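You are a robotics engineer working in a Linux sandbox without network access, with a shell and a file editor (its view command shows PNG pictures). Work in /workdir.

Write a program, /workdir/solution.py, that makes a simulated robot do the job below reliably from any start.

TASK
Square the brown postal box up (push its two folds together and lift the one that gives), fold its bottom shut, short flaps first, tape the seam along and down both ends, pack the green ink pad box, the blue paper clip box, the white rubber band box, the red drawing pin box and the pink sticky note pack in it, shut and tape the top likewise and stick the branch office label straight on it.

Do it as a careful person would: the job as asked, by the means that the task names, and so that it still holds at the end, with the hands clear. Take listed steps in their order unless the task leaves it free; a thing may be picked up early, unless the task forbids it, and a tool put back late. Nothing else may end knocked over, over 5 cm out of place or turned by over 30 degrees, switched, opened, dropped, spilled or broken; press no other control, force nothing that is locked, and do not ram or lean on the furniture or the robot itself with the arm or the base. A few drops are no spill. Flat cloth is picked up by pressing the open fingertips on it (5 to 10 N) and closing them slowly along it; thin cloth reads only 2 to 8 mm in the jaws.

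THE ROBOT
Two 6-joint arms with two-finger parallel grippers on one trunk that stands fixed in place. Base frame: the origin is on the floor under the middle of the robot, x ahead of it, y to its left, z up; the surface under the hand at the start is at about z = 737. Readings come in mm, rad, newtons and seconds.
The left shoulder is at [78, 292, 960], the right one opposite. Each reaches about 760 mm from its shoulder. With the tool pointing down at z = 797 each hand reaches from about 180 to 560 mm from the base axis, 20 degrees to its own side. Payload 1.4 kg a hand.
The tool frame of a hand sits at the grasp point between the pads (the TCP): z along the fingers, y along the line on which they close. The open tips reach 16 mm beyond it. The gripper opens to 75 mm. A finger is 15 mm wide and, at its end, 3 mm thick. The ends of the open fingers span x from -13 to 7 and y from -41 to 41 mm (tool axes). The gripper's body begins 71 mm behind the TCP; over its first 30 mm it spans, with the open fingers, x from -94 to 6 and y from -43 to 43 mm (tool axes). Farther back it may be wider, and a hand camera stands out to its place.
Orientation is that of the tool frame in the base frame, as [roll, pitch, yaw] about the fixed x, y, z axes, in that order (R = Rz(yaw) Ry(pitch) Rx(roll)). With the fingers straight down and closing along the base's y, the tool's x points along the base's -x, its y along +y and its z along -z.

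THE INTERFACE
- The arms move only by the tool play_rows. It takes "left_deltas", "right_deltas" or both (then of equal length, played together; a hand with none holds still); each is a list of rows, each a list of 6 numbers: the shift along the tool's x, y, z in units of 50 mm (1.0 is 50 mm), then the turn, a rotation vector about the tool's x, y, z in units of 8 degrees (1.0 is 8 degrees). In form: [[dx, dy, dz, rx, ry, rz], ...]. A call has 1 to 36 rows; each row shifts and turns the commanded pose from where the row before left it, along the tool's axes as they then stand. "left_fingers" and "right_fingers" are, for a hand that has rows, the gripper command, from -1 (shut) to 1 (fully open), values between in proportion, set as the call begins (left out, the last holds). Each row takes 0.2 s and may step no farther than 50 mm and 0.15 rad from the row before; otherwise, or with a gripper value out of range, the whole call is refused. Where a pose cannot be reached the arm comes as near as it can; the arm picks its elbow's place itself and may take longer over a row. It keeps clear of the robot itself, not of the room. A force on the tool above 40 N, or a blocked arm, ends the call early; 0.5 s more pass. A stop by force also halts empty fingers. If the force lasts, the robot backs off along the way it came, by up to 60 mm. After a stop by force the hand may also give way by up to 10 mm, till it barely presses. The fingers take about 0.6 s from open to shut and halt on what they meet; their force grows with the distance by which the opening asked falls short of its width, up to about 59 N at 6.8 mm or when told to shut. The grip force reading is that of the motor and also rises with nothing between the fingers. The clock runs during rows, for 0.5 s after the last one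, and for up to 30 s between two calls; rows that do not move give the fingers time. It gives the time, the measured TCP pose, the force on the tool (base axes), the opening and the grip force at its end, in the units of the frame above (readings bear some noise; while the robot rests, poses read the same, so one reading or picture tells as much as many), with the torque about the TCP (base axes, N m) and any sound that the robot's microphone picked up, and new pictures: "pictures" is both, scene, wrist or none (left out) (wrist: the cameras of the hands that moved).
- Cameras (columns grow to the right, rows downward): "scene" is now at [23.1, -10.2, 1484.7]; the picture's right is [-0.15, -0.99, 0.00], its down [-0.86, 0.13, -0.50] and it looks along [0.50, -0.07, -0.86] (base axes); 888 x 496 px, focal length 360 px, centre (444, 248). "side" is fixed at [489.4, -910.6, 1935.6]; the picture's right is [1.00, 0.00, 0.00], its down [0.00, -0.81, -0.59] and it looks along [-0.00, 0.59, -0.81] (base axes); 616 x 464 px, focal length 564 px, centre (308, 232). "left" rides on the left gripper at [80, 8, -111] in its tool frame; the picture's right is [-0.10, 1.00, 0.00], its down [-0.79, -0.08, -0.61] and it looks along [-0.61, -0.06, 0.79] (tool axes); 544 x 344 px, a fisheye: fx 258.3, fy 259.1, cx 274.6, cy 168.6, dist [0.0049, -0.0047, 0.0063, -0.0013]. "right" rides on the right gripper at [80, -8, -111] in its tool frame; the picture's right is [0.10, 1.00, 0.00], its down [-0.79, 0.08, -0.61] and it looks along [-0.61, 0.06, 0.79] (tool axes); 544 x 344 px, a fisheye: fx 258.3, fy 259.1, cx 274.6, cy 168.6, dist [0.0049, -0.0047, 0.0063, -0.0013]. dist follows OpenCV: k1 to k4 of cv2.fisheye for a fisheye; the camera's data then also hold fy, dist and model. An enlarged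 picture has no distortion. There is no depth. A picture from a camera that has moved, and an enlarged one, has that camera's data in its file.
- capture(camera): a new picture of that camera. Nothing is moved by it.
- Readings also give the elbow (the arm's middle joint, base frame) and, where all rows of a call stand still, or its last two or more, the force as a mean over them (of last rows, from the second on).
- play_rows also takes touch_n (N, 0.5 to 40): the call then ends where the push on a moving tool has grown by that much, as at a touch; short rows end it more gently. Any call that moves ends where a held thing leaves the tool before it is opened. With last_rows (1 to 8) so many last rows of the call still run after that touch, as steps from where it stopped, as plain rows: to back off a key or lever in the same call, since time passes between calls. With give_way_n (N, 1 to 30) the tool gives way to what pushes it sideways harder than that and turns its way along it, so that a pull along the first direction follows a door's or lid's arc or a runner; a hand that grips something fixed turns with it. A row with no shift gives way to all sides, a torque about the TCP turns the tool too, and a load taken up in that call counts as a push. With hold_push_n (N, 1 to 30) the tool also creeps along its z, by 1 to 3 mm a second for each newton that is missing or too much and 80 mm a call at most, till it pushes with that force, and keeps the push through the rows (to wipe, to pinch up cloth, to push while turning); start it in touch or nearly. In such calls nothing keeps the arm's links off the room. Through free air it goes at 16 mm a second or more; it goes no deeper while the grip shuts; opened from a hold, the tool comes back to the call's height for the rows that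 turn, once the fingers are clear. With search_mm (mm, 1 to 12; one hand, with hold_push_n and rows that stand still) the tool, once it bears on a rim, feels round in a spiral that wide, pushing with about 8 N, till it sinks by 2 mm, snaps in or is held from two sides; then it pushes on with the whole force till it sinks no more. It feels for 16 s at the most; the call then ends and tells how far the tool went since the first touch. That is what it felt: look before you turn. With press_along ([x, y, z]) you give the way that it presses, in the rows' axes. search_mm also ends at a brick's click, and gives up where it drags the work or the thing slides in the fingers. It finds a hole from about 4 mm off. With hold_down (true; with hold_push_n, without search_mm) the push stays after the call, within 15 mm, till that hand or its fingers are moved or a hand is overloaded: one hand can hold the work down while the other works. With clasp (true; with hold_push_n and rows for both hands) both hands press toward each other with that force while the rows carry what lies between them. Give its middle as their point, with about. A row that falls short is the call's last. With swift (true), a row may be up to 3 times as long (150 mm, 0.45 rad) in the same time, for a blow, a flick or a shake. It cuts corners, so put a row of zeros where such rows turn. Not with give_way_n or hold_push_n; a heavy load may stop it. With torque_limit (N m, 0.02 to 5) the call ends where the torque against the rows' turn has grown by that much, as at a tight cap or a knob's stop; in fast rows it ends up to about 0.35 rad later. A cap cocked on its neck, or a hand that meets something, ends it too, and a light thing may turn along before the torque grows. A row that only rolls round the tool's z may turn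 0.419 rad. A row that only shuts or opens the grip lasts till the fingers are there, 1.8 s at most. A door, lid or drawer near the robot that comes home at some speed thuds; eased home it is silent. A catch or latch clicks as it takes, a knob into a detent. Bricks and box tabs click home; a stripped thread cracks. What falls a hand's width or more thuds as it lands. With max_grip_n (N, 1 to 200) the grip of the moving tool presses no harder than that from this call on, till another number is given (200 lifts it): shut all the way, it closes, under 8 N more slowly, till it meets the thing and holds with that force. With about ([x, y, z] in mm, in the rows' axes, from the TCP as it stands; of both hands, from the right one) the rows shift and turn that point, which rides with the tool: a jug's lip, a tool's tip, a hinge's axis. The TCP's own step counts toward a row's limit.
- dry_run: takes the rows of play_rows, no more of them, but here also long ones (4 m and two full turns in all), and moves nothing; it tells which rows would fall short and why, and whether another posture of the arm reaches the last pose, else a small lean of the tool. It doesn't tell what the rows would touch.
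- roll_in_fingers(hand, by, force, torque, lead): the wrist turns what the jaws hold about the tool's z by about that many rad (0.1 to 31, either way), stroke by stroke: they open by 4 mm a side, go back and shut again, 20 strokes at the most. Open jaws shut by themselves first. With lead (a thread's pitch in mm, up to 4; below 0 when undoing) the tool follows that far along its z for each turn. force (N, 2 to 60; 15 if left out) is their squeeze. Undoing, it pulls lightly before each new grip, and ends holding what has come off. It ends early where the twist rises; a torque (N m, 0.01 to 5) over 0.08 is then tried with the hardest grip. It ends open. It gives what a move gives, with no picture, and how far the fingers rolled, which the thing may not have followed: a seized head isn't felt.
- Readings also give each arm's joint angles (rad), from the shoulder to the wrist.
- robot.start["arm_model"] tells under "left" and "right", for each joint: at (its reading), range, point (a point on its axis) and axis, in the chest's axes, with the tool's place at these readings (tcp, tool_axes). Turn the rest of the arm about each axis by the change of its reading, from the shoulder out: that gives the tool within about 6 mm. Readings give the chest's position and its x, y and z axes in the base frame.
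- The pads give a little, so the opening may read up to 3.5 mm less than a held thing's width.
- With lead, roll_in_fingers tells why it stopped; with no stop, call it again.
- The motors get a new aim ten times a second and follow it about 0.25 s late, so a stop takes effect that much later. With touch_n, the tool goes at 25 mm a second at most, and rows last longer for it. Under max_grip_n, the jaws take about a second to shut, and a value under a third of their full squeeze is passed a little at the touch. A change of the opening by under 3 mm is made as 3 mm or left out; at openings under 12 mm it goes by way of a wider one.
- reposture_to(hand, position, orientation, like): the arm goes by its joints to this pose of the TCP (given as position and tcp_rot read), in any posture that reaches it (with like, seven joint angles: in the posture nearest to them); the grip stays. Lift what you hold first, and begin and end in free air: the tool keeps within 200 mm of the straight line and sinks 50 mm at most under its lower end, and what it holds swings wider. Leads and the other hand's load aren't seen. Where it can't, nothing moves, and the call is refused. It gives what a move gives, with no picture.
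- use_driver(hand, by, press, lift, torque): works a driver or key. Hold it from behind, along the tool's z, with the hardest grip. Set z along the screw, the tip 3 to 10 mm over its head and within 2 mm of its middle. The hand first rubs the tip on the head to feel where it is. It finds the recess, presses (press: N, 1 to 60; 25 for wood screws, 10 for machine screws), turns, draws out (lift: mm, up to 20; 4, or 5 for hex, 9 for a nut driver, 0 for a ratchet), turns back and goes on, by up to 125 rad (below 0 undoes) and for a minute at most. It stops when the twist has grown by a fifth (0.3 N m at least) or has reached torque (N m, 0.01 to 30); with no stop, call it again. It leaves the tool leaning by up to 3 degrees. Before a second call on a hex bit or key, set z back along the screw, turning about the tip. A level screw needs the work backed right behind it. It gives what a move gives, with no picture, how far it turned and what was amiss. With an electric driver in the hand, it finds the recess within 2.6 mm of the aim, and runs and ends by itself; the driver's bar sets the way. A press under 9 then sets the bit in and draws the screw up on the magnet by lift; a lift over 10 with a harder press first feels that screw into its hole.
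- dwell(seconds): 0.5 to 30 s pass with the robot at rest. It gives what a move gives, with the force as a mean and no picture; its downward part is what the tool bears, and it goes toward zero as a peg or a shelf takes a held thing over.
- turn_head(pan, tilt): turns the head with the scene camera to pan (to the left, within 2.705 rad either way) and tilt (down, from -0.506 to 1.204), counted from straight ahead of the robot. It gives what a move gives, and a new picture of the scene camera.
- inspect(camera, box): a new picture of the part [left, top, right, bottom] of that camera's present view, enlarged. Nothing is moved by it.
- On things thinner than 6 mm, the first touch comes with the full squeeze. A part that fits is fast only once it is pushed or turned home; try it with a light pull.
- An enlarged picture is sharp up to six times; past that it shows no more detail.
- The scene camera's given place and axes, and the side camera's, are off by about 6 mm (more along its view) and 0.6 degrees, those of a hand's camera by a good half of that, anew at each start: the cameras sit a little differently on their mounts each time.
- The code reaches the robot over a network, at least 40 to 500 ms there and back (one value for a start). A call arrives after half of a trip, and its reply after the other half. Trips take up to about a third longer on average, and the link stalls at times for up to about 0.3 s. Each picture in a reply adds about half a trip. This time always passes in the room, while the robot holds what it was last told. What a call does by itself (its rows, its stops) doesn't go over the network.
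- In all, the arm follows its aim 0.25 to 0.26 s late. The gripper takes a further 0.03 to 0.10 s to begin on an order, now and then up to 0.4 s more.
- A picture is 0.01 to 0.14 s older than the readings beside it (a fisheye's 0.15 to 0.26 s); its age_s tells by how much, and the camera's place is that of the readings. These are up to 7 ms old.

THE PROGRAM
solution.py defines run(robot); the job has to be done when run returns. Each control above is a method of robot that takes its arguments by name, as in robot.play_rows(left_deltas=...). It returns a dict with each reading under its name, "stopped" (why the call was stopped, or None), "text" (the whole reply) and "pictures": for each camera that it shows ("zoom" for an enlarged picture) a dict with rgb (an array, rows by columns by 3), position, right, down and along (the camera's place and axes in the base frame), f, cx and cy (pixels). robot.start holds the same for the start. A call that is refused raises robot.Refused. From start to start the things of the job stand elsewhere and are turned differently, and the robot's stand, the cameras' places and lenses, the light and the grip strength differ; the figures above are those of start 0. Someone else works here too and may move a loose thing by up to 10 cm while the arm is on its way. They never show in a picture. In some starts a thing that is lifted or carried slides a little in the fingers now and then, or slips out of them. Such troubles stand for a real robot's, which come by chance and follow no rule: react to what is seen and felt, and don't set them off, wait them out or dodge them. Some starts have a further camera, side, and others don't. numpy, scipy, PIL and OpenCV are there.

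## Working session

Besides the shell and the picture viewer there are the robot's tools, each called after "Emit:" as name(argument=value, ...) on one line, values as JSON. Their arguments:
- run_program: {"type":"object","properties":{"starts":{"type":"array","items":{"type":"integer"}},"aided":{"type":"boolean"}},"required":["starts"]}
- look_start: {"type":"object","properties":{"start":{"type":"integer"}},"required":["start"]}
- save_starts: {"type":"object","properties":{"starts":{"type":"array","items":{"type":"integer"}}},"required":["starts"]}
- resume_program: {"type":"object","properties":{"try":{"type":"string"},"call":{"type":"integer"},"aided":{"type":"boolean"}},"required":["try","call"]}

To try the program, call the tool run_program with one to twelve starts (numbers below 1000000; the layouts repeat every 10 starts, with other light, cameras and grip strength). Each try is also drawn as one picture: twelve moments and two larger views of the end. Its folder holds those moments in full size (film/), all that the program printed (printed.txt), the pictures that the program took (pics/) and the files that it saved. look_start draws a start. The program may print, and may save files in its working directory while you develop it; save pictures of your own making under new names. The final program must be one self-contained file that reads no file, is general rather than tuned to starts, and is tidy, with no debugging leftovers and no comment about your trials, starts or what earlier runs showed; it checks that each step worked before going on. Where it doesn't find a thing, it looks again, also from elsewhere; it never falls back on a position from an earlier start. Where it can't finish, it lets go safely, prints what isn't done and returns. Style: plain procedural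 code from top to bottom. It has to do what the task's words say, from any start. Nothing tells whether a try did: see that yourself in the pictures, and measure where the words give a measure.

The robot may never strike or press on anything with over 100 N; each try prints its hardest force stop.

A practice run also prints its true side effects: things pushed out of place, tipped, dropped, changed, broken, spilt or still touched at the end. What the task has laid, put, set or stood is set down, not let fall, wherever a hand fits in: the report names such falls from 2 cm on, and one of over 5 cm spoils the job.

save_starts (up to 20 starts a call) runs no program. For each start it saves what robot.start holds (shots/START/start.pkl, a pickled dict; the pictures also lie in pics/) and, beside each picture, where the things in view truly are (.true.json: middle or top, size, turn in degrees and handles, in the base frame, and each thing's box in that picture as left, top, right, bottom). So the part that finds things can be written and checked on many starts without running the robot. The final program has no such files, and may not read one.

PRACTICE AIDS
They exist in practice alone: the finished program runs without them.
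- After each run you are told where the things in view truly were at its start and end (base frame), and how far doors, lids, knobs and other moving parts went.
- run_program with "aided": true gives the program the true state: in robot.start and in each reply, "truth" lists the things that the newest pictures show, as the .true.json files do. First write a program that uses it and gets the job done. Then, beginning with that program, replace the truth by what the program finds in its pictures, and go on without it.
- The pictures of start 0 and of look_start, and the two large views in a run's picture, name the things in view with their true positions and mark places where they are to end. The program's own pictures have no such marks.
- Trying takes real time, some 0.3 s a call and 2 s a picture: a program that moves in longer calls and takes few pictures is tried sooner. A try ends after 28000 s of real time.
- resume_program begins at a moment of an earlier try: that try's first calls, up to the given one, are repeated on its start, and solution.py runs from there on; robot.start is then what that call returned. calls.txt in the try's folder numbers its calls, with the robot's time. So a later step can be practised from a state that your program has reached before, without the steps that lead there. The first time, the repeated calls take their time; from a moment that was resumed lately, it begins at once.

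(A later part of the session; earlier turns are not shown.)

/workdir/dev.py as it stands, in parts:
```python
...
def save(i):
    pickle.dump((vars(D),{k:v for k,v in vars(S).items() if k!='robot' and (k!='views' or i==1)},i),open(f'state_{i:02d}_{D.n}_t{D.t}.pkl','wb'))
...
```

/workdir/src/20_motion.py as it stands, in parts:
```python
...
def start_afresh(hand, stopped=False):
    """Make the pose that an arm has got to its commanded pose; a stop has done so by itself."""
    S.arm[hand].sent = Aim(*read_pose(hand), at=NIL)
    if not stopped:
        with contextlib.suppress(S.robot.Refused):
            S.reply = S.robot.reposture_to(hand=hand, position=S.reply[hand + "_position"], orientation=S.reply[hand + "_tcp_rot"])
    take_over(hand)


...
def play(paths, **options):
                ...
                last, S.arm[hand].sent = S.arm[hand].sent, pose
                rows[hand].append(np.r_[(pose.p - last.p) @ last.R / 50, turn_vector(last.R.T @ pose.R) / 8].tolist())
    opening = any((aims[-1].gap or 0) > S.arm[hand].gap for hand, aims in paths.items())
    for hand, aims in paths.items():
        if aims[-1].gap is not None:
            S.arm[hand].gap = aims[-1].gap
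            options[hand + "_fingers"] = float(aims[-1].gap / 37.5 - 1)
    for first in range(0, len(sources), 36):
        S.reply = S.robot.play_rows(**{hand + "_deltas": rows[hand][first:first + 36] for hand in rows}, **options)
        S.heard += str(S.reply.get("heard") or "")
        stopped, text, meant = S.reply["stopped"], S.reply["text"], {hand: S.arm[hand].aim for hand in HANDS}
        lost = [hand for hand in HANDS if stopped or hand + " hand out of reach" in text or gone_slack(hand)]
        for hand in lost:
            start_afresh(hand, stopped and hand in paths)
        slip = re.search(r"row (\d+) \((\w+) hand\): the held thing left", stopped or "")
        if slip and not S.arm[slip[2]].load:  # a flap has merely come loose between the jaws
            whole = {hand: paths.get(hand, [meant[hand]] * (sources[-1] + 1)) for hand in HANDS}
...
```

View /workdir/runs/132_start193/film.png

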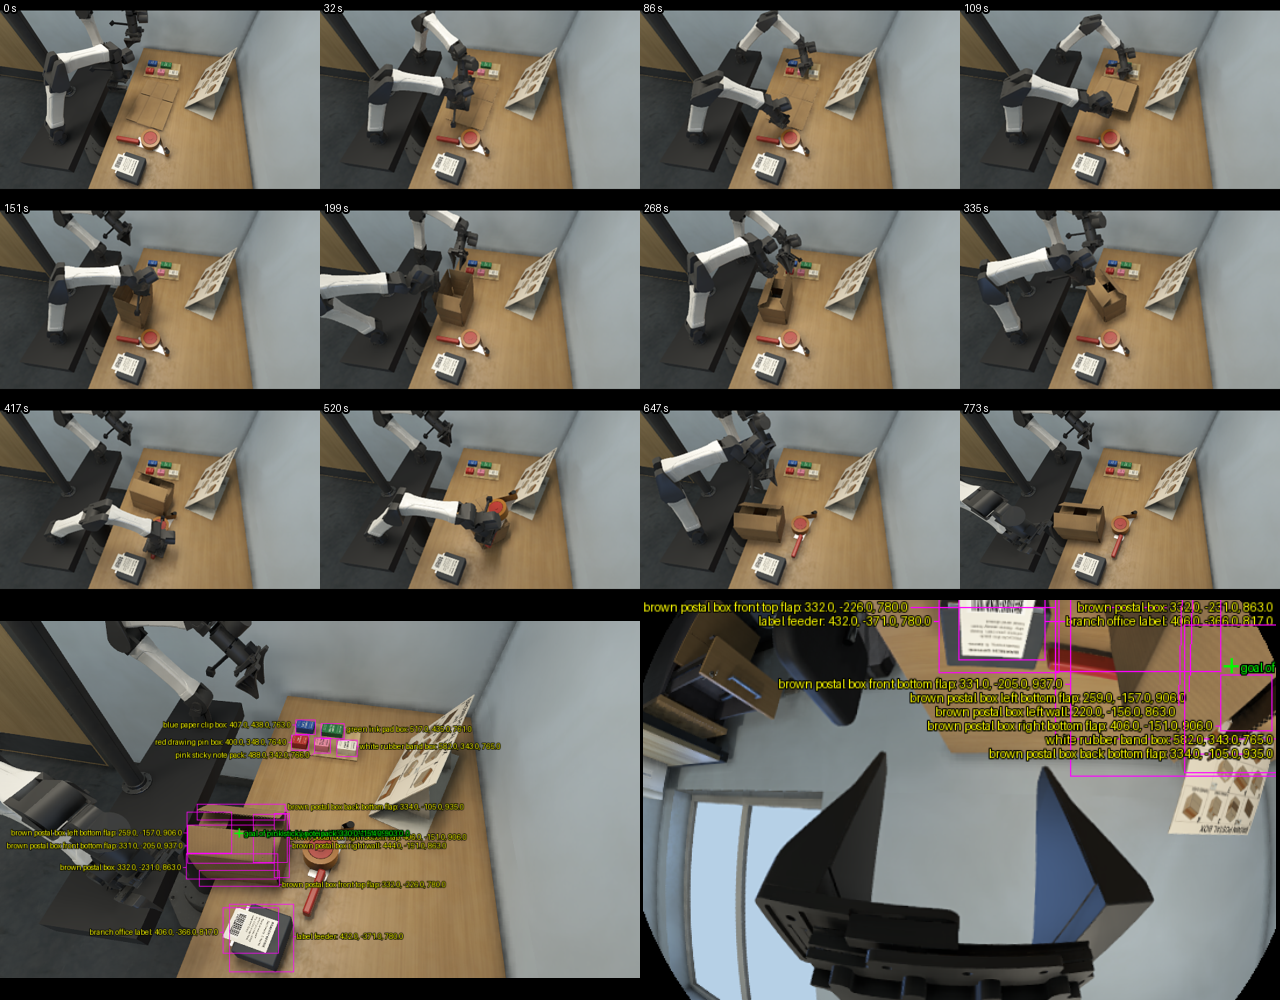

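```bash
cd /workdir && ls runs/132_start193 runs/132_start193/film; sed -n '120,215p' runs/132_start193/calls.txt | sed 's/ s / /; s/play_rows/P/; s/inspect/i/; s/reposture_to/REPOST/; s/capture/c/' | tr '\n' ';'; echo; ls runs/132_start193/pics | grep png | sed -n '60,130p' | tr '\n' ' '; cat src/20_motion.py src/30_plan.py
```

```text
runs/132_start193:
calls.txt
film
film.png
pics
printed.txt
solution.py

runs/132_start193/film:
00_0s.png
01_32s.png
02_86s.png
03_109s.png
04_151s.png
05_199s.png
06_268s.png
07_335s.png
08_417s.png
09_520s.png
10_647s.png
11_773s.png
120 365.9 P;121 366.2 i;122 370.9 P;123 371.2 i;124 375.6 P;125 376.4 i;126 379.1 P;127 380.2 P;128 381.4 P;129 382.4 P;130 384.1 P;131 387.5 P;132 391.4 P;133 394.2 P;134 395.5 P;135 397.3 P;136 398.8 P;137 403.1 P;138 403.4 i;139 408.1 P;140 408.4 i;141 413.2 P;142 414.0 i;143 416.7 P;144 418.5 P;145 420.8 P;146 428.9 P;147 431.1 P;148 434.5 P;149 434.6 i;150 443.3 P;151 446.6 P;152 451.2 P;153 453.7 P;154 456.6 P;155 459.0 P;156 462.7 P;157 467.5 P;158 471.8 P;159 474.2 P;160 477.5 P;161 485.8 P;162 487.3 P;163 488.2 REPOST;164 490.1 P;165 491.0 REPOST;166 492.9 P;167 493.8 REPOST;168 494.9 P;169 496.0 P;170 498.1 P;171 499.0 REPOST;172 500.9 P;173 501.8 REPOST;174 503.7 P;175 504.6 REPOST;176 505.7 P;177 506.9 P;178 509.0 P;179 510.0 REPOST;180 511.9 P;181 512.8 REPOST;182 514.7 P;183 515.6 REPOST;184 516.6 P;185 517.7 P;186 519.8 P;187 520.7 REPOST;188 522.6 P;189 523.5 REPOST;190 525.2 P;191 526.1 REPOST;192 531.0 P;193 532.0 REPOST;194 532.9 REPOST;195 535.2 P;196 535.5 i;197 538.5 P;198 538.8 i;199 543.0 P;200 543.3 i;201 547.0 P;202 548.1 P;203 552.7 P;204 555.5 P;205 556.8 P;206 558.4 P;207 559.9 P;208 567.8 P;209 570.6 P;210 570.9 i;211 578.8 P;212 579.1 i;213 585.9 P;214 586.2 i;215 592.0 P;
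099_zoom.png 116_left.png 116_right.png 117_zoom.png 118_left.png 118_right.png 119_zoom.png 128_left.png 128_right.png 129_zoom.png 130_left.png 130_right.png 131_zoom.png 138_left.png 138_right.png 139_zoom.png 141_left.png 141_right.png 142_left.png 142_right.png 143_zoom.png 150_left.png 150_right.png 151_zoom.png 152_left.png 152_right.png 153_zoom.png 154_left.png 154_right.png 156_zoom.png 169_left.png 169_right.png 170_zoom.png 171_left.png 171_right.png 172_zoom.png 173_left.png 173_right.png 174_zoom.png 179_left.png 179_right.png 180_left.png 180_right.png 182_zoom.png 229_left.png 229_right.png 232_left.png 232_right.png 233_zoom.png 234_left.png 234_right.png 235_zoom.png 236_left.png 236_right.png 237_zoom.png 246_left.png 246_right.png 247_left.png 247_right.png 248_zoom.png 249_left.png 249_right.png 251_zoom.png 252_left.png 252_right.png 253_zoom.png 256_left.png 256_right.png 257_zoom.png 258_left.png 258_right.png # ---------------------------------------------------------------- moving and feeling

# What a hand carries and by which grip: its weight and, in the tool's frame, its centre and the balls that cover it.
Load = namedtuple("Load", "thing grip weight centre balls")
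NOTHING = Load(None, None, 0, NIL, np.zeros((0, 4)))


def read_pose(hand):
    return vec(*S.reply[hand + "_position"]), Rotation.from_euler("xyz", S.reply[hand + "_tcp_rot"]).as_matrix()


def read_joints(hand):
    return joints_for(hand, [Aim(*read_pose(hand), at=NIL)], NO_ERROR)[0][0]


def gap(hand):
    return S.reply[hand + "_finger_gap"]


def true_joints(hand, effort=0):
    arm, q = S.arm[hand], read_joints(hand)
    return q + arm.error[0] + sag(hand, q, arm.heading, effort + load_torques(hand, posture(hand, q)))


def take_over(hand):
    """Carry on from where the arm stands, whatever it was meant to do."""
    arm = S.arm[hand]
    arm.q = true_joints(hand)
    now = posture(hand, arm.q)
    arm.aim = Aim(now.p, now.R, at=NIL)


def start_afresh(hand, stopped=False):
    """Make the pose that an arm has got to its commanded pose; a stop has done so by itself."""
    S.arm[hand].sent = Aim(*read_pose(hand), at=NIL)
    if not stopped:
        with contextlib.suppress(S.robot.Refused):
            S.reply = S.robot.reposture_to(hand=hand, position=S.reply[hand + "_position"], orientation=S.reply[hand + "_tcp_rot"])
    take_over(hand)


def feel(hand, at=None):
    """Where the tool truly is and with what force it pushes, from the lag of its motors."""
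    arm = S.arm[hand]
    at = arm.aim.at if at is None else at
    now = posture(hand, true_joints(hand))
    lag = joints_for(hand, [arm.sent], NO_ERROR)[0][0] - read_joints(hand)
    lag -= 0.8 * FRICTION * arm.heading.clip(-1, 1) + SOFTNESS * load_torques(hand, now)
    levers = torques(now, now.p + now.R @ at, np.eye(3)).T
    rows = np.vstack([levers * (SOFTNESS / FRICTION)[:, None], np.eye(3) / 20])
    force = np.linalg.lstsq(rows, np.r_[lag / FRICTION, NIL], rcond=None)[0]
    now = posture(hand, true_joints(hand, levers @ force))
    return Aim(now.p + now.R @ at, now.R, force, at)


def astray(*hands):
    """How far the hands are from their aims at the most."""
    return max(norm(feel(hand).p - S.arm[hand].aim.p) for hand in hands)


def gone_slack(hand):
    """Whether the motors bear next to nothing although they have been told to push."""
    borne = norm(vec(*S.reply[hand + "_force"]))
    return borne < 5 and min(norm(S.arm[hand].aim.force), norm(feel(hand).force)) > borne + 9


def blend(a, b, count):
    """Even steps from the aim a to the aim b."""
    swing = turn_vector(a.R.T @ b.R)
    return [Aim(a.p + (b.p - a.p) * s, a.R @ turn(swing, s), a.force + (b.force - a.force) * s, a.at + (b.at - a.at) * s, b.gap)
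            for s in np.arange(1, count + 1) / count]


def step_count(a, b, mm, deg):
    shift = norm(b.p - a.p - a.R @ (b.at - a.at))
    return int(np.ceil(max(shift / mm, norm(turn_vector(a.R.T @ b.R)) / deg, norm(b.force - a.force) / 4, 1e-6)))


def commands(hand, aims):
    """The poses to ask for so that the soft arm truly follows the aims and pushes as they say."""
    arm = S.arm[hand]
    q = joints_for(hand, aims)[0]
    headings = []
    for step in np.diff(q, axis=0, prepend=[arm.q]):
        arm.heading = arm.heading + (np.sign(step) - arm.heading) * np.minimum(1, abs(step) / 0.4)
        headings.append(arm.heading)
    arm.q, arm.aim = q[-1], aims[-1]
    poses = posture(hand, q)
    effort = torques(poses, np.array([a.p for a in aims]), np.array([a.force for a in aims])) + load_torques(hand, poses)
    q = q - arm.error[0] - sag(hand, q, headings, effort) + FRICTION * headings + SOFTNESS * effort
    poses = posture(hand, np.clip(q, JOINT_MIN + 1.5, JOINT_MAX - 1.5), NO_ERROR)
    return [Aim(p, R, at=NIL) for p, R in zip(poses.p, poses.R)]


def play(paths, **options):
    """Send one aim a row for each hand in paths; the fingers are set as the first row begins."""
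    rows, sources = {hand: [] for hand in paths}, []
    for index, goals in enumerate(zip(*[commands(hand, aims) for hand, aims in paths.items()])):
        count = max(step_count(S.arm[hand].sent, goal, 49, 8.4) for hand, goal in zip(paths, goals))
        sources += [index] * count
        for hand, goal in zip(paths, goals):
            for pose in blend(S.arm[hand].sent, goal, count):
                last, S.arm[hand].sent = S.arm[hand].sent, pose
                rows[hand].append(np.r_[(pose.p - last.p) @ last.R / 50, turn_vector(last.R.T @ pose.R) / 8].tolist())
    opening = any((aims[-1].gap or 0) > S.arm[hand].gap for hand, aims in paths.items())
    for hand, aims in paths.items():
        if aims[-1].gap is not None:
            S.arm[hand].gap = aims[-1].gap
            options[hand + "_fingers"] = float(aims[-1].gap / 37.5 - 1)
    for first in range(0, len(sources), 36):
        S.reply = S.robot.play_rows(**{hand + "_deltas": rows[hand][first:first + 36] for hand in rows}, **options)
        S.heard += str(S.reply.get("heard") or "")
        stopped, text, meant = S.reply["stopped"], S.reply["text"], {hand: S.arm[hand].aim for hand in HANDS}
        lost = [hand for hand in HANDS if stopped or hand + " hand out of reach" in text or gone_slack(hand)]
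        for hand in lost:
            start_afresh(hand, stopped and hand in paths)
        slip = re.search(r"row (\d+) \((\w+) hand\): the held thing left", stopped or "")
        if slip and not S.arm[slip[2]].load:  # a flap has merely come loose between the jaws
            whole = {hand: paths.get(hand, [meant[hand]] * (sources[-1] + 1)) for hand in HANDS}
            return play(part(whole, sources[min(first + int(slip[1]), len(sources)) - 1]), **options)
        if opening and not stopped and "short by 0.0 mm" in text and len(sources) <= 36:  # the wrist was under strain
            return play({hand: paths.get(hand, [meant[hand]])[-1:] for hand in HANDS}, **options)
        if lost:
            raise Failed(stopped) if stopped else Strayed("an arm did not follow its aim")


def move(paths, mm=25, deg=6, rest=1, **options):
    """Go straight through lists of aims, one for each hand; the hands pass their n-th aims together."""
    last, calls = {hand: S.arm[hand].aim for hand in paths}, []
    for index in range(max(map(len, paths.values()))):
        goals = {hand: aims[min(index, len(aims) - 1)] for hand, aims in paths.items()}
        count = max(step_count(last[hand], goals[hand], mm, deg) for hand in paths)
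        if not calls or any(goals[hand].gap != last[hand].gap for hand in paths):
            calls.append({hand: [] for hand in paths})
        for hand in paths:
            calls[-1][hand] += blend(last[hand], goals[hand], count)
        last = goals
    for call in calls:
        play({hand: aims + aims[-1:] * rest for hand, aims in call.items()}, **options)


def fingers(hand, opening, rows=3, **options):
    play({hand: [opened(S.arm[hand].aim, opening)] * rows}, **options)


def settle(*hands, within=1.2):
    """Nudge joints that friction has left short, till the free tools are where they are meant to be."""
    for _ in range(3):
        astray = []
        for hand in hands:
            arm, q = S.arm[hand], true_joints(hand)
            if norm(posture(hand, q).p - posture(hand, arm.q).p) > within:
                short = arm.q - q
                lead = np.sign(short) * np.maximum(np.sign(short) * (arm.heading + short / FRICTION), 0.7)
                arm.heading = np.where(abs(short) > 0.07, np.clip(lead, -2.5, 2.5), arm.heading)
                astray.append(hand)
        if not astray:
            return
        play({hand: [S.arm[hand].aim] * 2 for hand in astray})
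# ---------------------------------------------------------------- keeping clear of things

Solid = namedtuple("Solid", "centre R half")
# Balls (x, y, z, radius) that cover the gripper's body and camera, and one finger from its pad outward.
HAND_BALLS = np.array([(x, y, -86, 27) for x in (-16, -72) for y in (-21, 21)]
                      + [(-44, 0, -122, 34), (10, 0, -126, 15), (38, 0, -126, 15), (64, 0, -126, 15), (89, 0, -123, 24)], float)
FINGER_BALLS = np.array([(3, 2, 12, 4.5), (-9, 2, 12, 4.5), (-2, 4, -8, 9), (-22, 4, -8, 8), (-4, 6, -32, 11), (-24, 6, -32, 11),
                         (-44, 5, -32, 9), (-6, 8, -58, 13), (-36, 8, -58, 13), (-68, 6, -58, 11)])


def cover(hand, q, gaps=None, load=None):
    """Balls that cover the arm, from its foot out to its load: their centres for each row of q, and their radii."""
    poses, load = posture(hand, q), load or S.arm[hand].load
    line = poses.pivots - 190 * Z * (np.arange(6) == 0)[:, None]
    centres, radii = [], []
    for joint, (count, radius) in enumerate(((3, 52), (4, 48), (5, 40), (2, 36))):
        along = np.arange(1, count + 1)[:, None] / count
        centres.append(line[:, joint, None] * (1 - along) + line[:, joint + 1, None] * along)
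        radii += [radius] * count
    half_gaps = np.array([S.arm[hand].gap if gap is None else gap for gap in gaps or [None]])[:, None, None] / 2
    for balls, side in [(HAND_BALLS, 0), (FINGER_BALLS, 1), (FINGER_BALLS * vec(1, -1, 1, 1), -1)] + ([(load.balls, 0)] if load else []):
        centres.append(poses.p[:, None] + (balls[:, :3] + side * half_gaps * Y) @ poses.R.transpose(0, 2, 1))
        radii += list(balls[:, 3])
    return np.concatenate(centres, 1), np.array(radii)


def distance(solid, points):
    beyond = abs((points - solid.centre) @ solid.R) - solid.half
    return norm(np.maximum(beyond, 0)) + np.minimum(np.maximum(np.maximum(beyond[..., 0], beyond[..., 1]), beyond[..., 2]), 0)


def room_round(points, ignored, radii=0):
    """The least room between balls and the things in the room."""
    centre, R, half = map(np.array, zip(*[solid for name in S.solids if name not in ignored for solid in S.solids[name]]))
    gaps = distance(Solid(centre[:, None], R, half[:, None]), points.reshape(-1, 3)).min(0)
    return (gaps.reshape(points.shape[:-1]) - radii).min(-1)


def between(a, a_radii, b, b_radii):
    """The room between two sets of balls, row by row."""
    squares = dot(a, a)[:, :, None] + dot(b, b)[:, None] - 2 * a @ b.transpose(0, 2, 1)
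    return (np.sqrt(abs(squares)) - a_radii[:, None] - b_radii).min((1, 2))


def clearance(covers, touching=(), moving=HANDS):
    """The least room around the moving arms for each row of their covers."""
    padded = [(centres, radii + np.where(radii > 35, 20, 7.5)) for centres, radii in covers.values()]  # most round the arms' links
    room = [between(*padded[0], *padded[1])] if len(covers) == 2 else []
    for hand in covers.keys() & moving:
        centres, radii = covers[hand]
        room.append(between(centres[:, :10], radii[:10], centres[:, 14:], radii[14:]))
        room.append(norm((centres[:, 13] - SHOULDER[hand])[:, :2]) - 70)  # right over the shoulder, the arm would swing round
        centres, radii = centres[:, 4:], radii[4:]
        room.append(room_round(centres, touching, radii))
        room.append((centres[..., 2] - radii).min(1) - S.table + 12 * ("table" in touching))
    return np.min(np.broadcast_arrays(*room), 0)


def room_beside(solid, paths):
    """The least room between a solid and an empty hand and its arm on their path."""
    (hand, aims), = paths.items()
    centres, radii = cover(hand, joints_for(hand, aims)[0], [aim.gap for aim in aims], NOTHING)
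    return (distance(solid, centres) - radii)[:, 4:].min()


# Lists of aims by hand, and how easily the arms follow them: the least of their spare range (degrees) and room (mm).
Plan = namedtuple("Plan", "ease paths choice", defaults=(None,))


def rate(paths, touching=(), choice=None, load=None):
    """The plan for these paths; load is what the right hand will carry by then."""
    covers, spare = {}, np.inf
    for hand, aims in paths.items():
        q, margin = joints_for(hand, aims)
        if margin.min() < -15:
            return Plan(margin.min(), paths, choice)
        asked = q + SOFTNESS * torques(posture(hand, q), np.array([aim.p for aim in aims]), np.array([aim.force for aim in aims]))
        spare = min(spare, margin.min(), (asked - JOINT_MIN).min() + 4, (JOINT_MAX - asked).min() + 4)
        if abs(asked - q).max() > 5:  # the robot refuses a pose that lies in its own body, even if the arm never gets there
            centres, radii = cover(hand, asked, load=NOTHING)
            spare = min(spare, (distance(S.solids["robot"][0], centres) - radii)[:, 4:].min())
        covers[hand] = cover(hand, q, [aim.gap for aim in aims], load if hand == "right" else None)
    return Plan(min(spare, clearance(covers, touching).min()), paths, choice)


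def easiest(plans, enough=10):
    """The first of the plans that is easy enough, else the easiest one."""
    best = Plan(-np.inf, {})
    for plan in plans:
        best = plan if plan.ease > best.ease else best
        if best.ease >= enough:
            break
    return best


def both(plan_for):
    """One plan out of those for either hand."""
    left, right = map(plan_for, HANDS)
    return Plan(min(left.ease, right.ease), {**left.paths, **right.paths}, right.choice)


def feasible(plan):
    print("   ease", repr(plan.ease) if hasattr(plan.ease, "why") else "%.0f" % plan.ease) if plan.ease < 5 else None  # DEV
    if plan.ease < -4:
        raise Failed("the arms have no room or reach for the next move")
    return plan


def part(paths, first, end=None):
    return {hand: aims[first:end] for hand, aims in paths.items()}


def starts(paths):
    return {hand: aims[0] for hand, aims in paths.items()}


def by_preference(*ranges):
    """All combinations of the values, those with early values first."""
    picks = sorted(itertools.product(*[range(len(values)) for values in ranges]), key=lambda pick: sum(i * i for i in pick))
    return [tuple(values[i] for values, i in zip(ranges, pick)) for pick in picks]


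PACE = vec(4.5, 5, 6, 7, 7, 8)  # how far each joint goes in one row of a free move


def free_way(goals, pace, berth):
    """The hands' aims, row by row, on their way through free air to their goals, round whatever is in the way."""
    start = np.array([S.arm[hand].q for hand in HANDS])
    end = np.array([joints_for(hand, [goals[hand]])[0][0] if hand in goals else S.arm[hand].q for hand in HANDS])
    moving = np.array([[hand in goals] for hand in HANDS])

    def rows_of(stops):
        legs = [np.linspace(a, b, int(np.ceil((abs(b - a) / PACE).max() / pace)) + 1)[1:] for a, b in zip(stops, stops[1:])]
        return np.concatenate([[stops[0]]] + legs)

    def shortfall(rows):
        rows = np.insert(rows, np.arange(1, len(rows)), (rows[1:] + rows[:-1]) / 2, 0)
        room = clearance({hand: cover(hand, rows[:, i], [goals.get(hand, S.arm[hand].aim).gap]) for i, hand in enumerate(HANDS)}, moving=goals)
        ramp = 2.0 * np.arange(len(rows)) - 2
        return (np.minimum(berth, np.minimum(room[0] + ramp, room[-1] + ramp[::-1])) - room).max()

    random, routes = S.random, [[start, end]]
    for spread in np.linspace(3, 35, 500):
        shares = np.sort(random.uniform(-0.2, 1.2, (2, 2, 1)), 0).clip(0, 1)[:random.integers(1, 3)]
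        detours = start + (end - start) * shares + moving * spread * (random.normal(size=(len(shares), 2, 6)) * 0.6 - vec(0, 0.7, 0.3, 0, 0, 0))
        routes.append([start, *np.where(moving, np.clip(detours, JOINT_MIN + 8, JOINT_MAX - 8), start), end])
    best, least = None, np.inf
    for rows in sorted(map(rows_of, routes), key=len):
        value = shortfall(rows)
        if value < least:
            best, least = rows, value
        if value <= 0:
            break
    if least > 15:
        raise Failed("there is no free way for the arms")
    poses = {hand: posture(hand, best[1:-1, HANDS.index(hand)]) for hand in goals}
    return {hand: [Aim(p, R, at=NIL) for p, R in zip(poses[hand].p, poses[hand].R)] + [goals[hand]] for hand in goals}


def travel(goals, rest=1, pace=1.0, **options):
    """Take the hands through free air to their goals."""
    for berth in (22, 45, 70):
        with contextlib.suppress(Strayed):
            play({hand: aims + aims[-1:] * rest for hand, aims in free_way(goals, pace, berth).items()}, **options)
            print("   astray", astray(*goals).round()) if astray(*goals) > 16 else None  # DEV
            if astray(*goals) < 35:
                return
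            for hand in goals:
                start_afresh(hand)
    raise Failed("the arms did not get through")
```

```bash
cd /workdir && cat > peek.py <<'EOF'
from PIL import Image
def run(robot):
    print(robot.start['text'][:1500])
    for c in ('scene','right'):
        Image.fromarray(robot.capture(camera=c)['pictures'][c]['rgb']).save(f'peek_{c}.png')
EOF
cp peek.py solution.py; cat src/70_tape.py
```

```text
# ---------------------------------------------------------------- taping

ROLLER = vec(141.5, -50.5, 29)
GUN_BALLS = np.array([(x, -17.7, 29, 20) for x in (-140, -110, -80, -45)] + [(122, -38, 29, 28)]
                     + [(36.5 + x, 8.5 + y, 29, 30) for x in (-20, 20) for y in (-20, 20)])
# The gun lies with its handle toward the robot and can only be taken with the camera over the handle.
# The wrist reaches round both ends of the box only with the camera toward the roller, so the gun is turned first.
WORKING_GRIP = Aim(vec(-52, -17.7, 26), pointing(0, 88, 180), NIL, NIL, 60)
# The steeper a plain grip is, the farther back and up it has to be for the fingers' broad backs to clear the roll.
PLAIN_GRIPS = [shifted(WORKING_GRIP, vec(-back, 0, up))._replace(R=pointing(0, dip))
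               for dip, back, up in ((75, 5, 3), (60, 0, 0), (90, 8, 11), (102, 22, 11))]
GUN_RIMS = np.array([face for centre, radius in ((HUB, 54), (ROLLER, 12)) for z in (5, 53) for face in ring(vec(*centre[:2], z), radius)]
                    + [np.array([(20, -43, 5), (141, -62, 5), (141, -62, 53), (20, -43, 53)])])


def gun_load(grip):
    return Load(GUN, grip, 4.3, (vec(8, -5, 29) - grip.p) @ grip.R, np.c_[(GUN_BALLS[:, :3] - grip.p) @ grip.R, GUN_BALLS[:, 3]])


def rolling(along, height, lean, force=NIL):
    """The gun's roller over the seam, from the middle of the box's top; the handle leans forward."""
    gun = axes(-X, -cos(lean) * Z - sin(lean) * Y)
    return Aim(vec(0, along, height), gun @ WORKING_GRIP.R, force, (ROLLER - WORKING_GRIP.p) @ WORKING_GRIP.R, 0)


ON_END, ON_TOP, TAB = 6.5 * Y, Y - 7 * Z, 57
# The stroke in two halves of three legs each; the soft wrist gets round the corners only without pressing.
FIRST_HALF = [[rolling(-149, 15, 8), rolling(-146, -TAB, 0), rolling(-126, -TAB, 0), rolling(-125.5, -TAB, 0, ON_END), rolling(-125.5, -4, 5, ON_END)],
              [rolling(-126, -2, 5), rolling(-124, 16, 8), rolling(-114, 24, 10), rolling(-96, 20, 10)],
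              [rolling(-93, 12, 10), rolling(-91, 12, 10, ON_TOP), rolling(10, 12, 5, ON_TOP)]]
SECOND_HALF = [[rolling(10, 12, 5, ON_TOP), rolling(100, 12, 30, ON_TOP * Z)],
               [rolling(103, 16, 40), rolling(124, 12, 52), rolling(129, -10, 55), rolling(125.5, -12, 55, -ON_END), rolling(125.5, -TAB, 55, -ON_END)],
               [rolling(130, -TAB, 30, -ON_END), rolling(135, -TAB, 30), rolling(180, 25 - TAB, 25)]]


def plan_taping(box):
    """The gun's stroke; the left hand first holds both flaps shut, then steadies the box from beside the seam."""
    top = box.place + vec(0, 0, middle(box) + 47.3, 0)

    def plan(stroke, rise, holds):
        alone = rate(paths_on(top, {"right": stroke}), ("box", "table", GUN.name), load=gun_load(WORKING_GRIP))
        if alone.ease < -4:
            return alone
        ways = ({"left": [hold] * len(stroke) + [over(hold, rise)] * 2, "right": stroke + stroke[::len(stroke) - 1]} for hold in holds)
        return easiest(rate(paths_on(top, way), ("box", "table", GUN.name), load=gun_load(WORKING_GRIP)) for way in ways)

    first = plan(sum(FIRST_HALF, []), 70, (Aim(vec(0, 78, 4), pointing(heading, dip), -21 * Z, TIP, 75)
                                           for heading, dip in by_preference((-95, -110, -80), (45, 35, 55))))
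    second = plan(sum(SECOND_HALF, []), 40, (Aim(vec(60, along, 4), pointing(heading, dip), -18 * Z, TIP, 0)
                                             for along, heading, dip in by_preference((20, -20), (-150, -130, -170, -115), (35, 45, 25))))
    return Plan(min(first.ease, second.ease), {}, (starts(first.paths), starts(second.paths)))


def gun_room(place, *grips):
    """The room that the gun has at a place, and the hand in these grips on it."""
    balls = spot_on(place, GUN_BALLS[:, :3])
    room = min(room_round(balls, (GUN.name,), GUN_BALLS[:, 3] + 6), within_table(balls[3:]) + 30, 10)
    return min([room] + [plan_gun_grip(grip, place).ease if room > -4 else room - 20 for grip in grips])


def turned_place():
    """A place near its own at which the gun lies turned for the working grip, out of the box's way."""
    home, grip = S.gun_home, S.arm["right"].load.grip

    def plan(x, y, spin):
        place = home + vec(0, 0, 0, spin)
        place[:3] += spot_on(home, grip.p + vec(x, y, 0)) - spot_on(place, grip.p)
        apart = norm(spot_on(place, GUN_BALLS[:, :3]) - S.home[:3]).min()
        return Plan(gun_room(place, grip, WORKING_GRIP) + apart / 40 - 5, {}, place)
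    choices = itertools.product(range(-100, 161, 20), range(-140, 41, 20), range(0, 141, 10))
    return feasible(easiest(itertools.starmap(plan, choices), np.inf)).choice


def free_place(near):
    """A place for the gun in the hand, as near to this one as the other things now allow."""
    places = [near + vec(x, y, 0, spin) for x, y, spin in by_preference(*[(0, 12, -12, 26, -26)] * 2, (0, 10, -10, 20, -20))]
    return easiest((Plan(gun_room(place, S.arm["right"].load.grip), {}, place) for place in places), enough=-3).choice


def check_feeder():
    """The label's feeder stands next to the gun; see whether it has been moved."""
    last = S.place[LABEL.name]
    place = find(LABEL, [S.view["right"], close_up("scene", last[:3], 240)], last[:3], 130)
    if place is not None:
        note(LABEL, place)


def fetch(thing, hand):
    """Draw a thing toward a hand's shoulder, with slanting jaws shut lightly on it."""
    place, (x, y, _, width, bottom, _) = S.place[thing.name], thing.blocks[0]

    def plan(heading, dip, roll, swing):
        here = aim_on(place, Aim(vec(x, y, bottom + 12), turn(X, roll) @ pointing(heading, dip), NIL, TIP, width + 23))
        pull = 80 * level(azimuth(SHOULDER[hand] - here.p) + swing)
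        there, body = shifted(here, pull), spot_on(place, np.vstack(thing.faces)) + pull
        way = [over(here), here] + [opened(here, 0)] * 6 + [opened(there, 0)] + [there] * 3 + [over(there)]
        room = min(room_round(body, (thing.name, "board")), within_table([there.p]) + 30)
        return Plan(min(rate({hand: way}, (thing.name, "board", "table")).ease, max(room, -3)), {hand: way}, pull)
    rolls = (0, 20, -20, 38, -38) if thing is GUN else (0, 10, -10)
    _, paths, pull = feasible(easiest(itertools.starmap(plan, by_preference((0, 180), (58, 70), rolls, (0, 35, -35)))))
    travel(starts(paths))
    move(part(paths, 1), mm=10, max_grip_n=10)
    note(thing, place + np.r_[pull, 0])


def bring_in_reach(thing, hand, grip):
    """Find a thing, and fetch it if it has come to lie too far off for a grip; returns its place."""
    for _ in range(4):
        look_for(thing, hand)
        aim = aim_on(S.place[thing.name], grip)
        if joints_for(hand, [aim])[1][0] > -6:
            return S.place[thing.name]
        if thing is LABEL or norm((aim.p - SHOULDER[hand])[:2]) < 400:
            break
        fetch(thing, hand)
    raise Failed(f"the {thing.name} lies out of this grip's reach")


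def reach_for(thing, hand, grip, back):
    """Take a hand to where its way to a grip on a thing begins, and see that the thing has stayed where it was."""
    planned = S.place[thing.name]
    for _ in range(2):
        expected = bring_in_reach(thing, hand, grip)
        if norm(expected - planned) > 20:
            raise Failed(f"the {thing.name} has been moved")
        views = look_from({hand: aim_on(expected, shifted(grip, back))})
        place, _, quality = fit(views, lambda _: np.array([thing.faces]), expected, vec(20, 20, 3, 10), 600)
        print("   stays", place - expected, "q %.2f" % quality)  # DEV
        if quality > 0.22 and norm(place - expected) < 7:
            note(thing, expected + 0.7 * (place - expected))
            break
    return aim_on(S.place[thing.name], grip)


def take_gun(grip):
    aim = reach_for(GUN, "right", grip, 70 * Z)
    check_feeder()
    if not S.gun_taken:  # if it has been shifted meanwhile, it goes back near both of its places
        shift = S.place[GUN.name] - S.gun_home
        S.gun_home, S.gun_taken = S.place[GUN.name] - shift * 25 / max(norm(shift[:2]), 50), True
    move({"right": [over(aim, 30), aim]}, mm=15)
    settle("right")
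    fingers("right", 0, max_grip_n=200)
    print("   gun gap", gap("right"))  # DEV
    if not 16 < gap("right") < 27:
        move({"right": [aim, over(aim)]})
        raise Failed("the fingers missed the tape gun's handle")
    S.arm["right"].load = gun_load(grip)
    del S.solids[GUN.name]


def set_down(hand, place):
    """Lower what a hand holds on to a place just below, and leave it there."""
    thing, grip = S.arm[hand].load[:2]
    aim = opened(aim_on(place, grip), 0)
    move({hand: [over(aim, 12), aim]}, mm=8)
    S.arm[hand].load = None
    note(thing, place)
    move({hand: [aim, opened(aim, grip.gap)]}, rest=2)
    move({hand: [over(opened(aim, grip.gap))]})


def put_back(hand):
    thing, grip = S.arm[hand].load[:2]
    place = free_place(S.gun_rest) if thing is GUN else S.place[thing.name]
    travel({hand: over(opened(aim_on(place, grip), 0), 70)}, pace=0.7)
    set_down(hand, place)


def plan_gun_grip(grip, *places):
    aims = [aim_on(place, grip) for place in places]
    plan = rate({"right": aims + [over(aim) for aim in aims]}, (GUN.name, "table"), grip, NOTHING)
    return plan._replace(ease=min(plan.ease, room_beside(S.solids["robot"][0], plan.paths) - 22))


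def turn_gun(near):
    """Lift the gun a little, or over what is in the way, and lay it down at a place near by."""
    S.gun_rest, start, place, grip = near, S.place[GUN.name], free_place(near), S.arm["right"].load.grip
    if abs(place[3] - start[3]) > 160 or min(gun_room(start + (place - start) * share, grip) for share in (0.25, 0.5, 0.75)) < -4:
        move({"right": [over(S.arm["right"].aim, 90)]}, mm=12)
        return put_back("right")
    move({"right": [over(S.arm["right"].aim, 15)]}, mm=8)
    move({"right": [over(opened(aim_on(place, grip), 0), 15)]}, mm=12, deg=5)
    set_down("right", place)


def put_gun_home():
    take_gun(easiest((plan_gun_grip(grip, S.place[GUN.name], S.gun_home) for grip in PLAIN_GRIPS + [WORKING_GRIP]), enough=2).choice)
    turn_gun(S.gun_home)
    look_for(GUN, "right")
    miss = S.place[GUN.name] - S.gun_home
    if norm(miss[:2]) > 45 or abs(wrap(miss[3])) > 26:
        raise Failed("the tape gun is not back in its place")


TAPE_TINT = vec(0.17, -0.3, 0)


def bare_stretches():
    """Look along the seam and down both ends; returns how many of these three stretches are seen to lack tape."""
    top = S.box.place + vec(0, 0, middle(S.box) + 47.3, 0)
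    views = look_at({hand: spot_on(top, -80 * SIDE[hand] * Y) for hand in HANDS}, 330, swings={"right": (65, 50, 30, 0)})
    stretches = [(Z, np.arange(-100, 101, 10)[:, None] * Y)] + [(end, 114 * end - np.arange(8, 30, 3)[:, None] * Z) for end in (Y, -Y)]
    bare = 0
    for normal, line in stretches:
        shares = []
        for view in views:
            points = spot_on(top, line[:, None] + vec(0, -45, 45)[:, None] * X)
            pixels = project(view, points)
            facing = unit(view.p - points[:, 0]) @ turn(Z, top[3]) @ normal
            seen = (sample(np.float32(~arm_mask(view)), pixels) > 0.9).all(1) & (facing > 0.25)
            colour = sample(tints(view), pixels) @ TAPE_TINT / dot(TAPE_TINT, TAPE_TINT)
            if seen.mean() > 0.5:
                shares.append((colour[:, 0] - colour[:, 1:].mean(1) > 0.4)[seen].mean())
                print("   tape", normal.astype(int), "%.1f %.1f" % (shares[-1], np.median(colour[:, 0] - colour[:, 1:].mean(1))), end="")  # DEV
        bare += max(shares, default=1) < 0.8
    return bare


def seat_in_jaws(views, shape, leeway, least):
    """How what the right hand holds has slid and pivoted. Its shape is given in the tool's frame and may have further values."""
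    tool = feel("right", NIL)

    def held(seats):
        return tool.p + (shape(seats[:, 4:]) @ turn(Y, -seats[:, 3:4])[:, None] + seats[:, None, None, :3]) @ tool.R.T
    values, _, quality = fit(views, held, np.zeros(4 + len(leeway)), np.r_[np.zeros(4), leeway], 3000)
    print("   seat", values[4:], "q %.2f" % quality)  # DEV
    S.seats = getattr(S, "seats", [])[-1:] + [(views, tool, S.arm["right"].load.grip)]  # DEV
    return values[4:8] * (quality > least)


def reseated(aim, seat, most=20):
    """The aim that takes a held thing to the same place although it has slid and pivoted; the hand turns by most at the most."""
    return aim._replace(R=aim.R @ turn(Y, -np.clip(seat[3], -most, most)), at=turn(Y, seat[3]) @ aim.at + seat[:3])


def line_up(along_seam):
    """The gun may have pivoted in the jaws and the box sways under the left hand; see both, and bend the stroke to them."""
    expected = S.box.place + vec(0, 0, middle(S.box) - 47.3, 0)
    scene = close_up("scene", spot_on(expected, vec(0, -70, 130)), 170)
    place = fit([scene], carton(False, 90), np.r_[expected, 90 * (WALLS + FLAPS)], np.r_[12, 12, 1, 4, RIGID], 600).values[:4]
    print("   line up", (place - expected), end="")  # DEV
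    seat = seat_in_jaws([along_seam, scene], lambda _: (GUN_RIMS - WORKING_GRIP.p) @ WORKING_GRIP.R, vec(6, 4, 6, 15), 0.08)
    top, seat = place + vec(0, 0, 2 * 47.3, 0), seat * (0, 0, 1, 1)
    return [[[aim_on(top, reseated(aim, seat, 6)) for aim in leg] for leg in half] for half in (FIRST_HALF, SECOND_HALF)]


def roll_along(leg, hold, leeway=26):
    """Lead the roller through these aims against the left hand's hold; returns what was heard."""
    S.heard = ""
    move({"right": leg, "left": resisting(hold, leg, 0.55)}, mm=7, deg=4)
    print("   leg", ((feel("right").p - leg[-1].p) @ turn(Z, S.box.place[3])).round(), S.heard.replace("rip", "r").replace(", ", ""), end="")  # DEV
    if astray("right") > leeway:
        raise Failed("the tape gun's roller has left its way")
    return S.heard


def lay_strip(first, second):
    """Roll one strip up the right end, along the seam and down the left end. Tells whether it was heard to stick all the way."""
    hold, brace = first["left"], second["left"]
    _, along_seam = look_from({"right": first["right"], "left": over(hold, 70)}, pace=0.7)
    midway = level(S.box.place[3]) * 38 * (sin(S.box.angles[1]) - sin(S.box.angles[2]))  # between the flaps' edges
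    move({"left": [shifted(hold, midway + rise * Z) for rise in (60, 0 if shut(S.box) else 30)] + [hold]}, mm=8)
    (climb, corner, along), second_half = line_up(along_seam)
    trace("held")  # DEV
    sounds = [roll_along(climb, hold), roll_along(corner, hold, 35)]
    if (corner[-1].p - feel("right").p) @ level(S.box.place[3] + 90) > 14:  # the tape's pull has kept the roller below the edge
        sounds.append(roll_along([over(corner[-2], 10), over(corner[-1], 8)], hold))
    sounds.append(roll_along(along, hold))
    trace("half")  # DEV
    move({"left": [over(hold, 0), over(hold, 40)]})
    travel({"left": over(brace, 30)}, rest=0)
    move({"left": [over(brace, 0), brace]}, mm=10)
    sounds += [roll_along(leg, brace) for leg in second_half]
    trace("taped")  # DEV
    move({"left": [over(brace, 0), over(brace, 40)]})
    first_end, *seam, second_end, _ = sounds
    return first_end.endswith("rip") and "snap" not in "".join(seam) and second_end.startswith("rip")


def use_gun():
    """Take the gun, lay a strip and put the gun down again."""
    if GUN.name not in S.solids:
        look_for(GUN, "right")
    if plan_gun_grip(WORKING_GRIP, S.place[GUN.name]).ease < -2:
        take_gun(easiest((plan_gun_grip(grip, S.place[GUN.name]) for grip in PLAIN_GRIPS), enough=2).choice)
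        turn_gun(turned_place())
    look_at_box(vec(0, 8, 8, 0, 0))
    bring_box(azimuth(S.home) + 55, plan_taping, enough=-1)
    halves = feasible(plan_taping(S.box)).choice
    take_gun(WORKING_GRIP)
    move({"right": [over(S.arm["right"].aim, 90)]}, mm=15)
    S.strip_laid, S.stances = lay_strip(*halves), [moved(S.box, S.box.place)]
    note_box(angles=90 * (WALLS + FLAPS))
    travel({"left": resting("left")})
    put_back("right")


def tape_seam():
    if not S.strip_laid:
        use_gun()
    look_at_box(vec(0, 6, 6, 0, 0))
    sound, S.strip_laid = S.strip_laid and shut(S.box) and not bare_stretches(), False
    if not sound:
        raise Failed("the tape does not hold the seam from end to end")
    note_box(angles=90 * (WALLS + FLAPS))
```

Emit:
resume_program(try="132_start193", call=162)

```text
start 193: the program ran to its end; ended at 488 s after 2 calls; force stops 0; side effects: post gun is still touched; picture: runs/133_start193/film.png
truly, at the start (base frame, mm): green ink pad box middle [517.0, 435.0, 761.0], turned -92.0 degrees; brown postal box inside top [455.0, 153.0, 821.0], turned -102.0 degrees; blue paper clip box middle [407.0, 438.0, 763.0], turned -92.0 degrees; white rubber band box middle [582.0, 343.0, 765.0], turned -92.0 degrees; red drawing pin box middle [400.0, 348.0, 764.0], turned -92.0 degrees; pink sticky note pack middle [488.0, 345.0, 766.0], turned -92.0 degrees; branch office label middle [406.0, -366.0, 817.0], turned -100.0 degrees; brown postal box back bottom flap middle [381.0, 16.0, 753.0], turned to 0.0 degrees (shut 90.0, open 0.0); brown postal box back wall middle [463.0, -2.0, 753.0], turned to 178.0 degrees (shut 90.0, open 0.0); brown postal box front bottom flap middle [412.0, 163.0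, 744.0], turned to 0.0 degrees (shut 90.0, open 0.0); brown postal box left bottom flap middle [423.0, 196.0, 750.0], turned to 0.0 degrees (shut 90.0, open 0.0); brown postal box back top flap middle [545.0, -19.0, 753.0], turned to 0.0 degrees (shut 90.0, open 0.0); goods board middle [494.0, 390.0, 746.0], turned -92.0 degrees; brown postal box left wall middle [501.0, 179.0, 750.0], turned to 2.0 degrees (shut 90.0, open 0.0); red tape gun middle [464.0, -211.0, 771.0], turned -3.0 degrees; brown postal box front top flap middle [576.0, 128.0, 744.0], turned to 0.0 degrees (shut 90.0, open 0.0)
truly, at the end (base frame, mm): brown postal box middle [510.0, -155.0, 863.0], turned -52.0 degrees; green ink pad box middle [517.0, 435.0, 761.0], turned -92.0 degrees; brown postal box inside top [570.0, -108.0, 903.0], turned -52.0 degrees; blue paper clip box middle [407.0, 438.0, 763.0], turned -92.0 degrees; white rubber band box middle [582.0, 343.0, 765.0], turned -92.0 degrees; red drawing pin box middle [400.0, 348.0, 764.0], turned -92.0 degrees; pink sticky note pack middle [488.0, 342.0, 766.0], turned -92.0 degrees; branch office label middle [406.0, -366.0, 817.0], turned -100.0 degrees; brown postal box right bottom flap middle [616.0, -166.0, 905.0], turned to 90.1 degrees (shut 90.0, open 0.0); red tape gun middle [627.0, -146.0, 951.0], turned 73.0 degrees; brown postal box right wall middle [640.0, -196.0, 863.0], turned to 89.6 degrees (shut 90.0, open 0.0); brown postal box front bottom flap middle [540.0, -132.0, 909.0], turned to 90.4 degrees (shut 90.0, open 0.0); brown postal box back bottom flap middle [601.0, -85.0, 910.0], turned to 88.8 degrees (shut 90.0, open 0.0); brown postal box right top flap middle [640.0, -196.0, 783.0], turned to 0.0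 degrees (shut 90.0, open 0.0); brown postal box back wall middle [631.0, -61.0, 863.0], turned to 90.4 degrees (shut 90.0, open 0.0); brown postal box left bottom flap middle [525.0, -50.0, 905.0], turned to 90.0 degrees (shut 90.0, open 0.0)
truly, parts that move: brown postal box back bottom flap turns from 90 (shut) to 0 (open) degrees: 0 at the start, -7.1 to 90.3 on the way, 88.8 at the end; brown postal box back wall turns from 90 (shut) to 0 (open) degrees: 178 at the start, 45 to 178 on the way, 90.4 at the end; brown postal box front bottom flap turns from 90 (shut) to 0 (open) degrees: 0 at the start, -0.6 to 90.4 on the way, 90.4 at the end; brown postal box left bottom flap turns from 90 (shut) to 0 (open) degrees: 0 at the start, 0 to 110 on the way, 90 at the end; brown postal box back top flap turns from 90 (shut) to 0 (open) degrees: 0 at the start, -4.7 to 5.3 on the way, 5.3 at the end; brown postal box left wall turns from 90 (shut) to 0 (open) degrees: 2 at the start, 2 to 135 on the way, 89.6 at the end; brown postal box front top flap turns from 90 (shut) to 0 (open) degrees: 0 at the start, -3.6 to 6.4 on the way, -3.6 at the end; brown postal box left top flap turns from 90 (shut) to 0 (open) degrees: 0 at the start, 0 to 0 on the way, -0 at the end
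time_s: 487.3
left_position: [291.1, 297.3, 1027.3]
left_tcp_rot: [-3.12, 0.703, 3.138]
left_force: [0.5, 0.1, 1.5]
left_moment: [-0.02, -0.05, 0.02]
left_finger_gap: 0.0
left_grip_force: 44.0
left_joint angles: [-0.007, -0.625, 0.0, 2.176, 0.888, 1.543, -0.007]
left_elbow: [-73.9, 299.0, 1174.0]
right_position: [620.1, -201.9, 946.8]
right_tcp_rot: [2.803, -0.229, 1.346]
right_force: [0.7, -5.5, 17.9]
right_moment: [0.33, 0.4, -0.04]
right_finger_gap: 21.8
right_grip_force: 56.4
right_joint angles: [0.07, 0.803, 0.0, 0.951, 0.995, 1.463, 1.927]
right_elbow: [269.1, -285.3, 1144.0]
right joints allow a turn about the tool's z of: [0.175, -1.047]
chest position: [-0.2, 0.1, 959.8]
chest axes: [[1.0, 0.0, 0.0003], [0.0, 1.0, 0.0], [-0.0003, 0.0, 1.0]]
```

```bash
cd /workdir && cat > peek.py <<'EOF'
import numpy as np
from PIL import Image
def run(robot):
    print([l for l in robot.start['text'].split('\n') if l.startswith(('right_pos','right_force','left_force','heard','time')) or 'sound' in l or 'stop' in l], robot.start.get('heard'))
    p=np.array(robot.start['right_position'])-[0,-40,80]
    for c in ('scene','side','right','left'):
        try: v=robot.capture(camera=c)['pictures'][c]
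        except robot.Refused: continue
        if c in('scene','side'):
            d=p-v['position'];z=d@v['along'];u=v['cx']+v['f']*(d@v['right'])/z;w=v['cy']+v['f']*(d@v['down'])/z;r=200*v['f']/z;h,W=v['rgb'].shape[:2]
            v=robot.inspect(camera=c,box=[int(max(0,u-r)),int(max(0,w-r*.75)),int(min(W,u+r)),int(min(h,w+r*.75))])['pictures']['zoom']
        Image.fromarray(v['rgb']).save(f'peek_{c}.png')
EOF
cp peek.py solution.py; grep -h " taped " runs/1[0-2]*/out.txt | sed 's/[0-9]* taped.*//' | awk -F'leg' '{a=$(NF-1);b=$NF;sub(/.*\] */,"",a);sub(/.*\] */,"",b);gsub(/ /,"",a);gsub(/r+/,"r",a);gsub(/r+/,"r",b);print a"|"b}' | sort | uniq -c | sort -nr
```

```text
     63 r|snap
     30 rsnapr|snap
     22 rsnapr|rsnap
      3 |snap
      3 |
      1 |snaprsnap
      1 snap|
      1 r|snaprsnaprsnaprsnap
```

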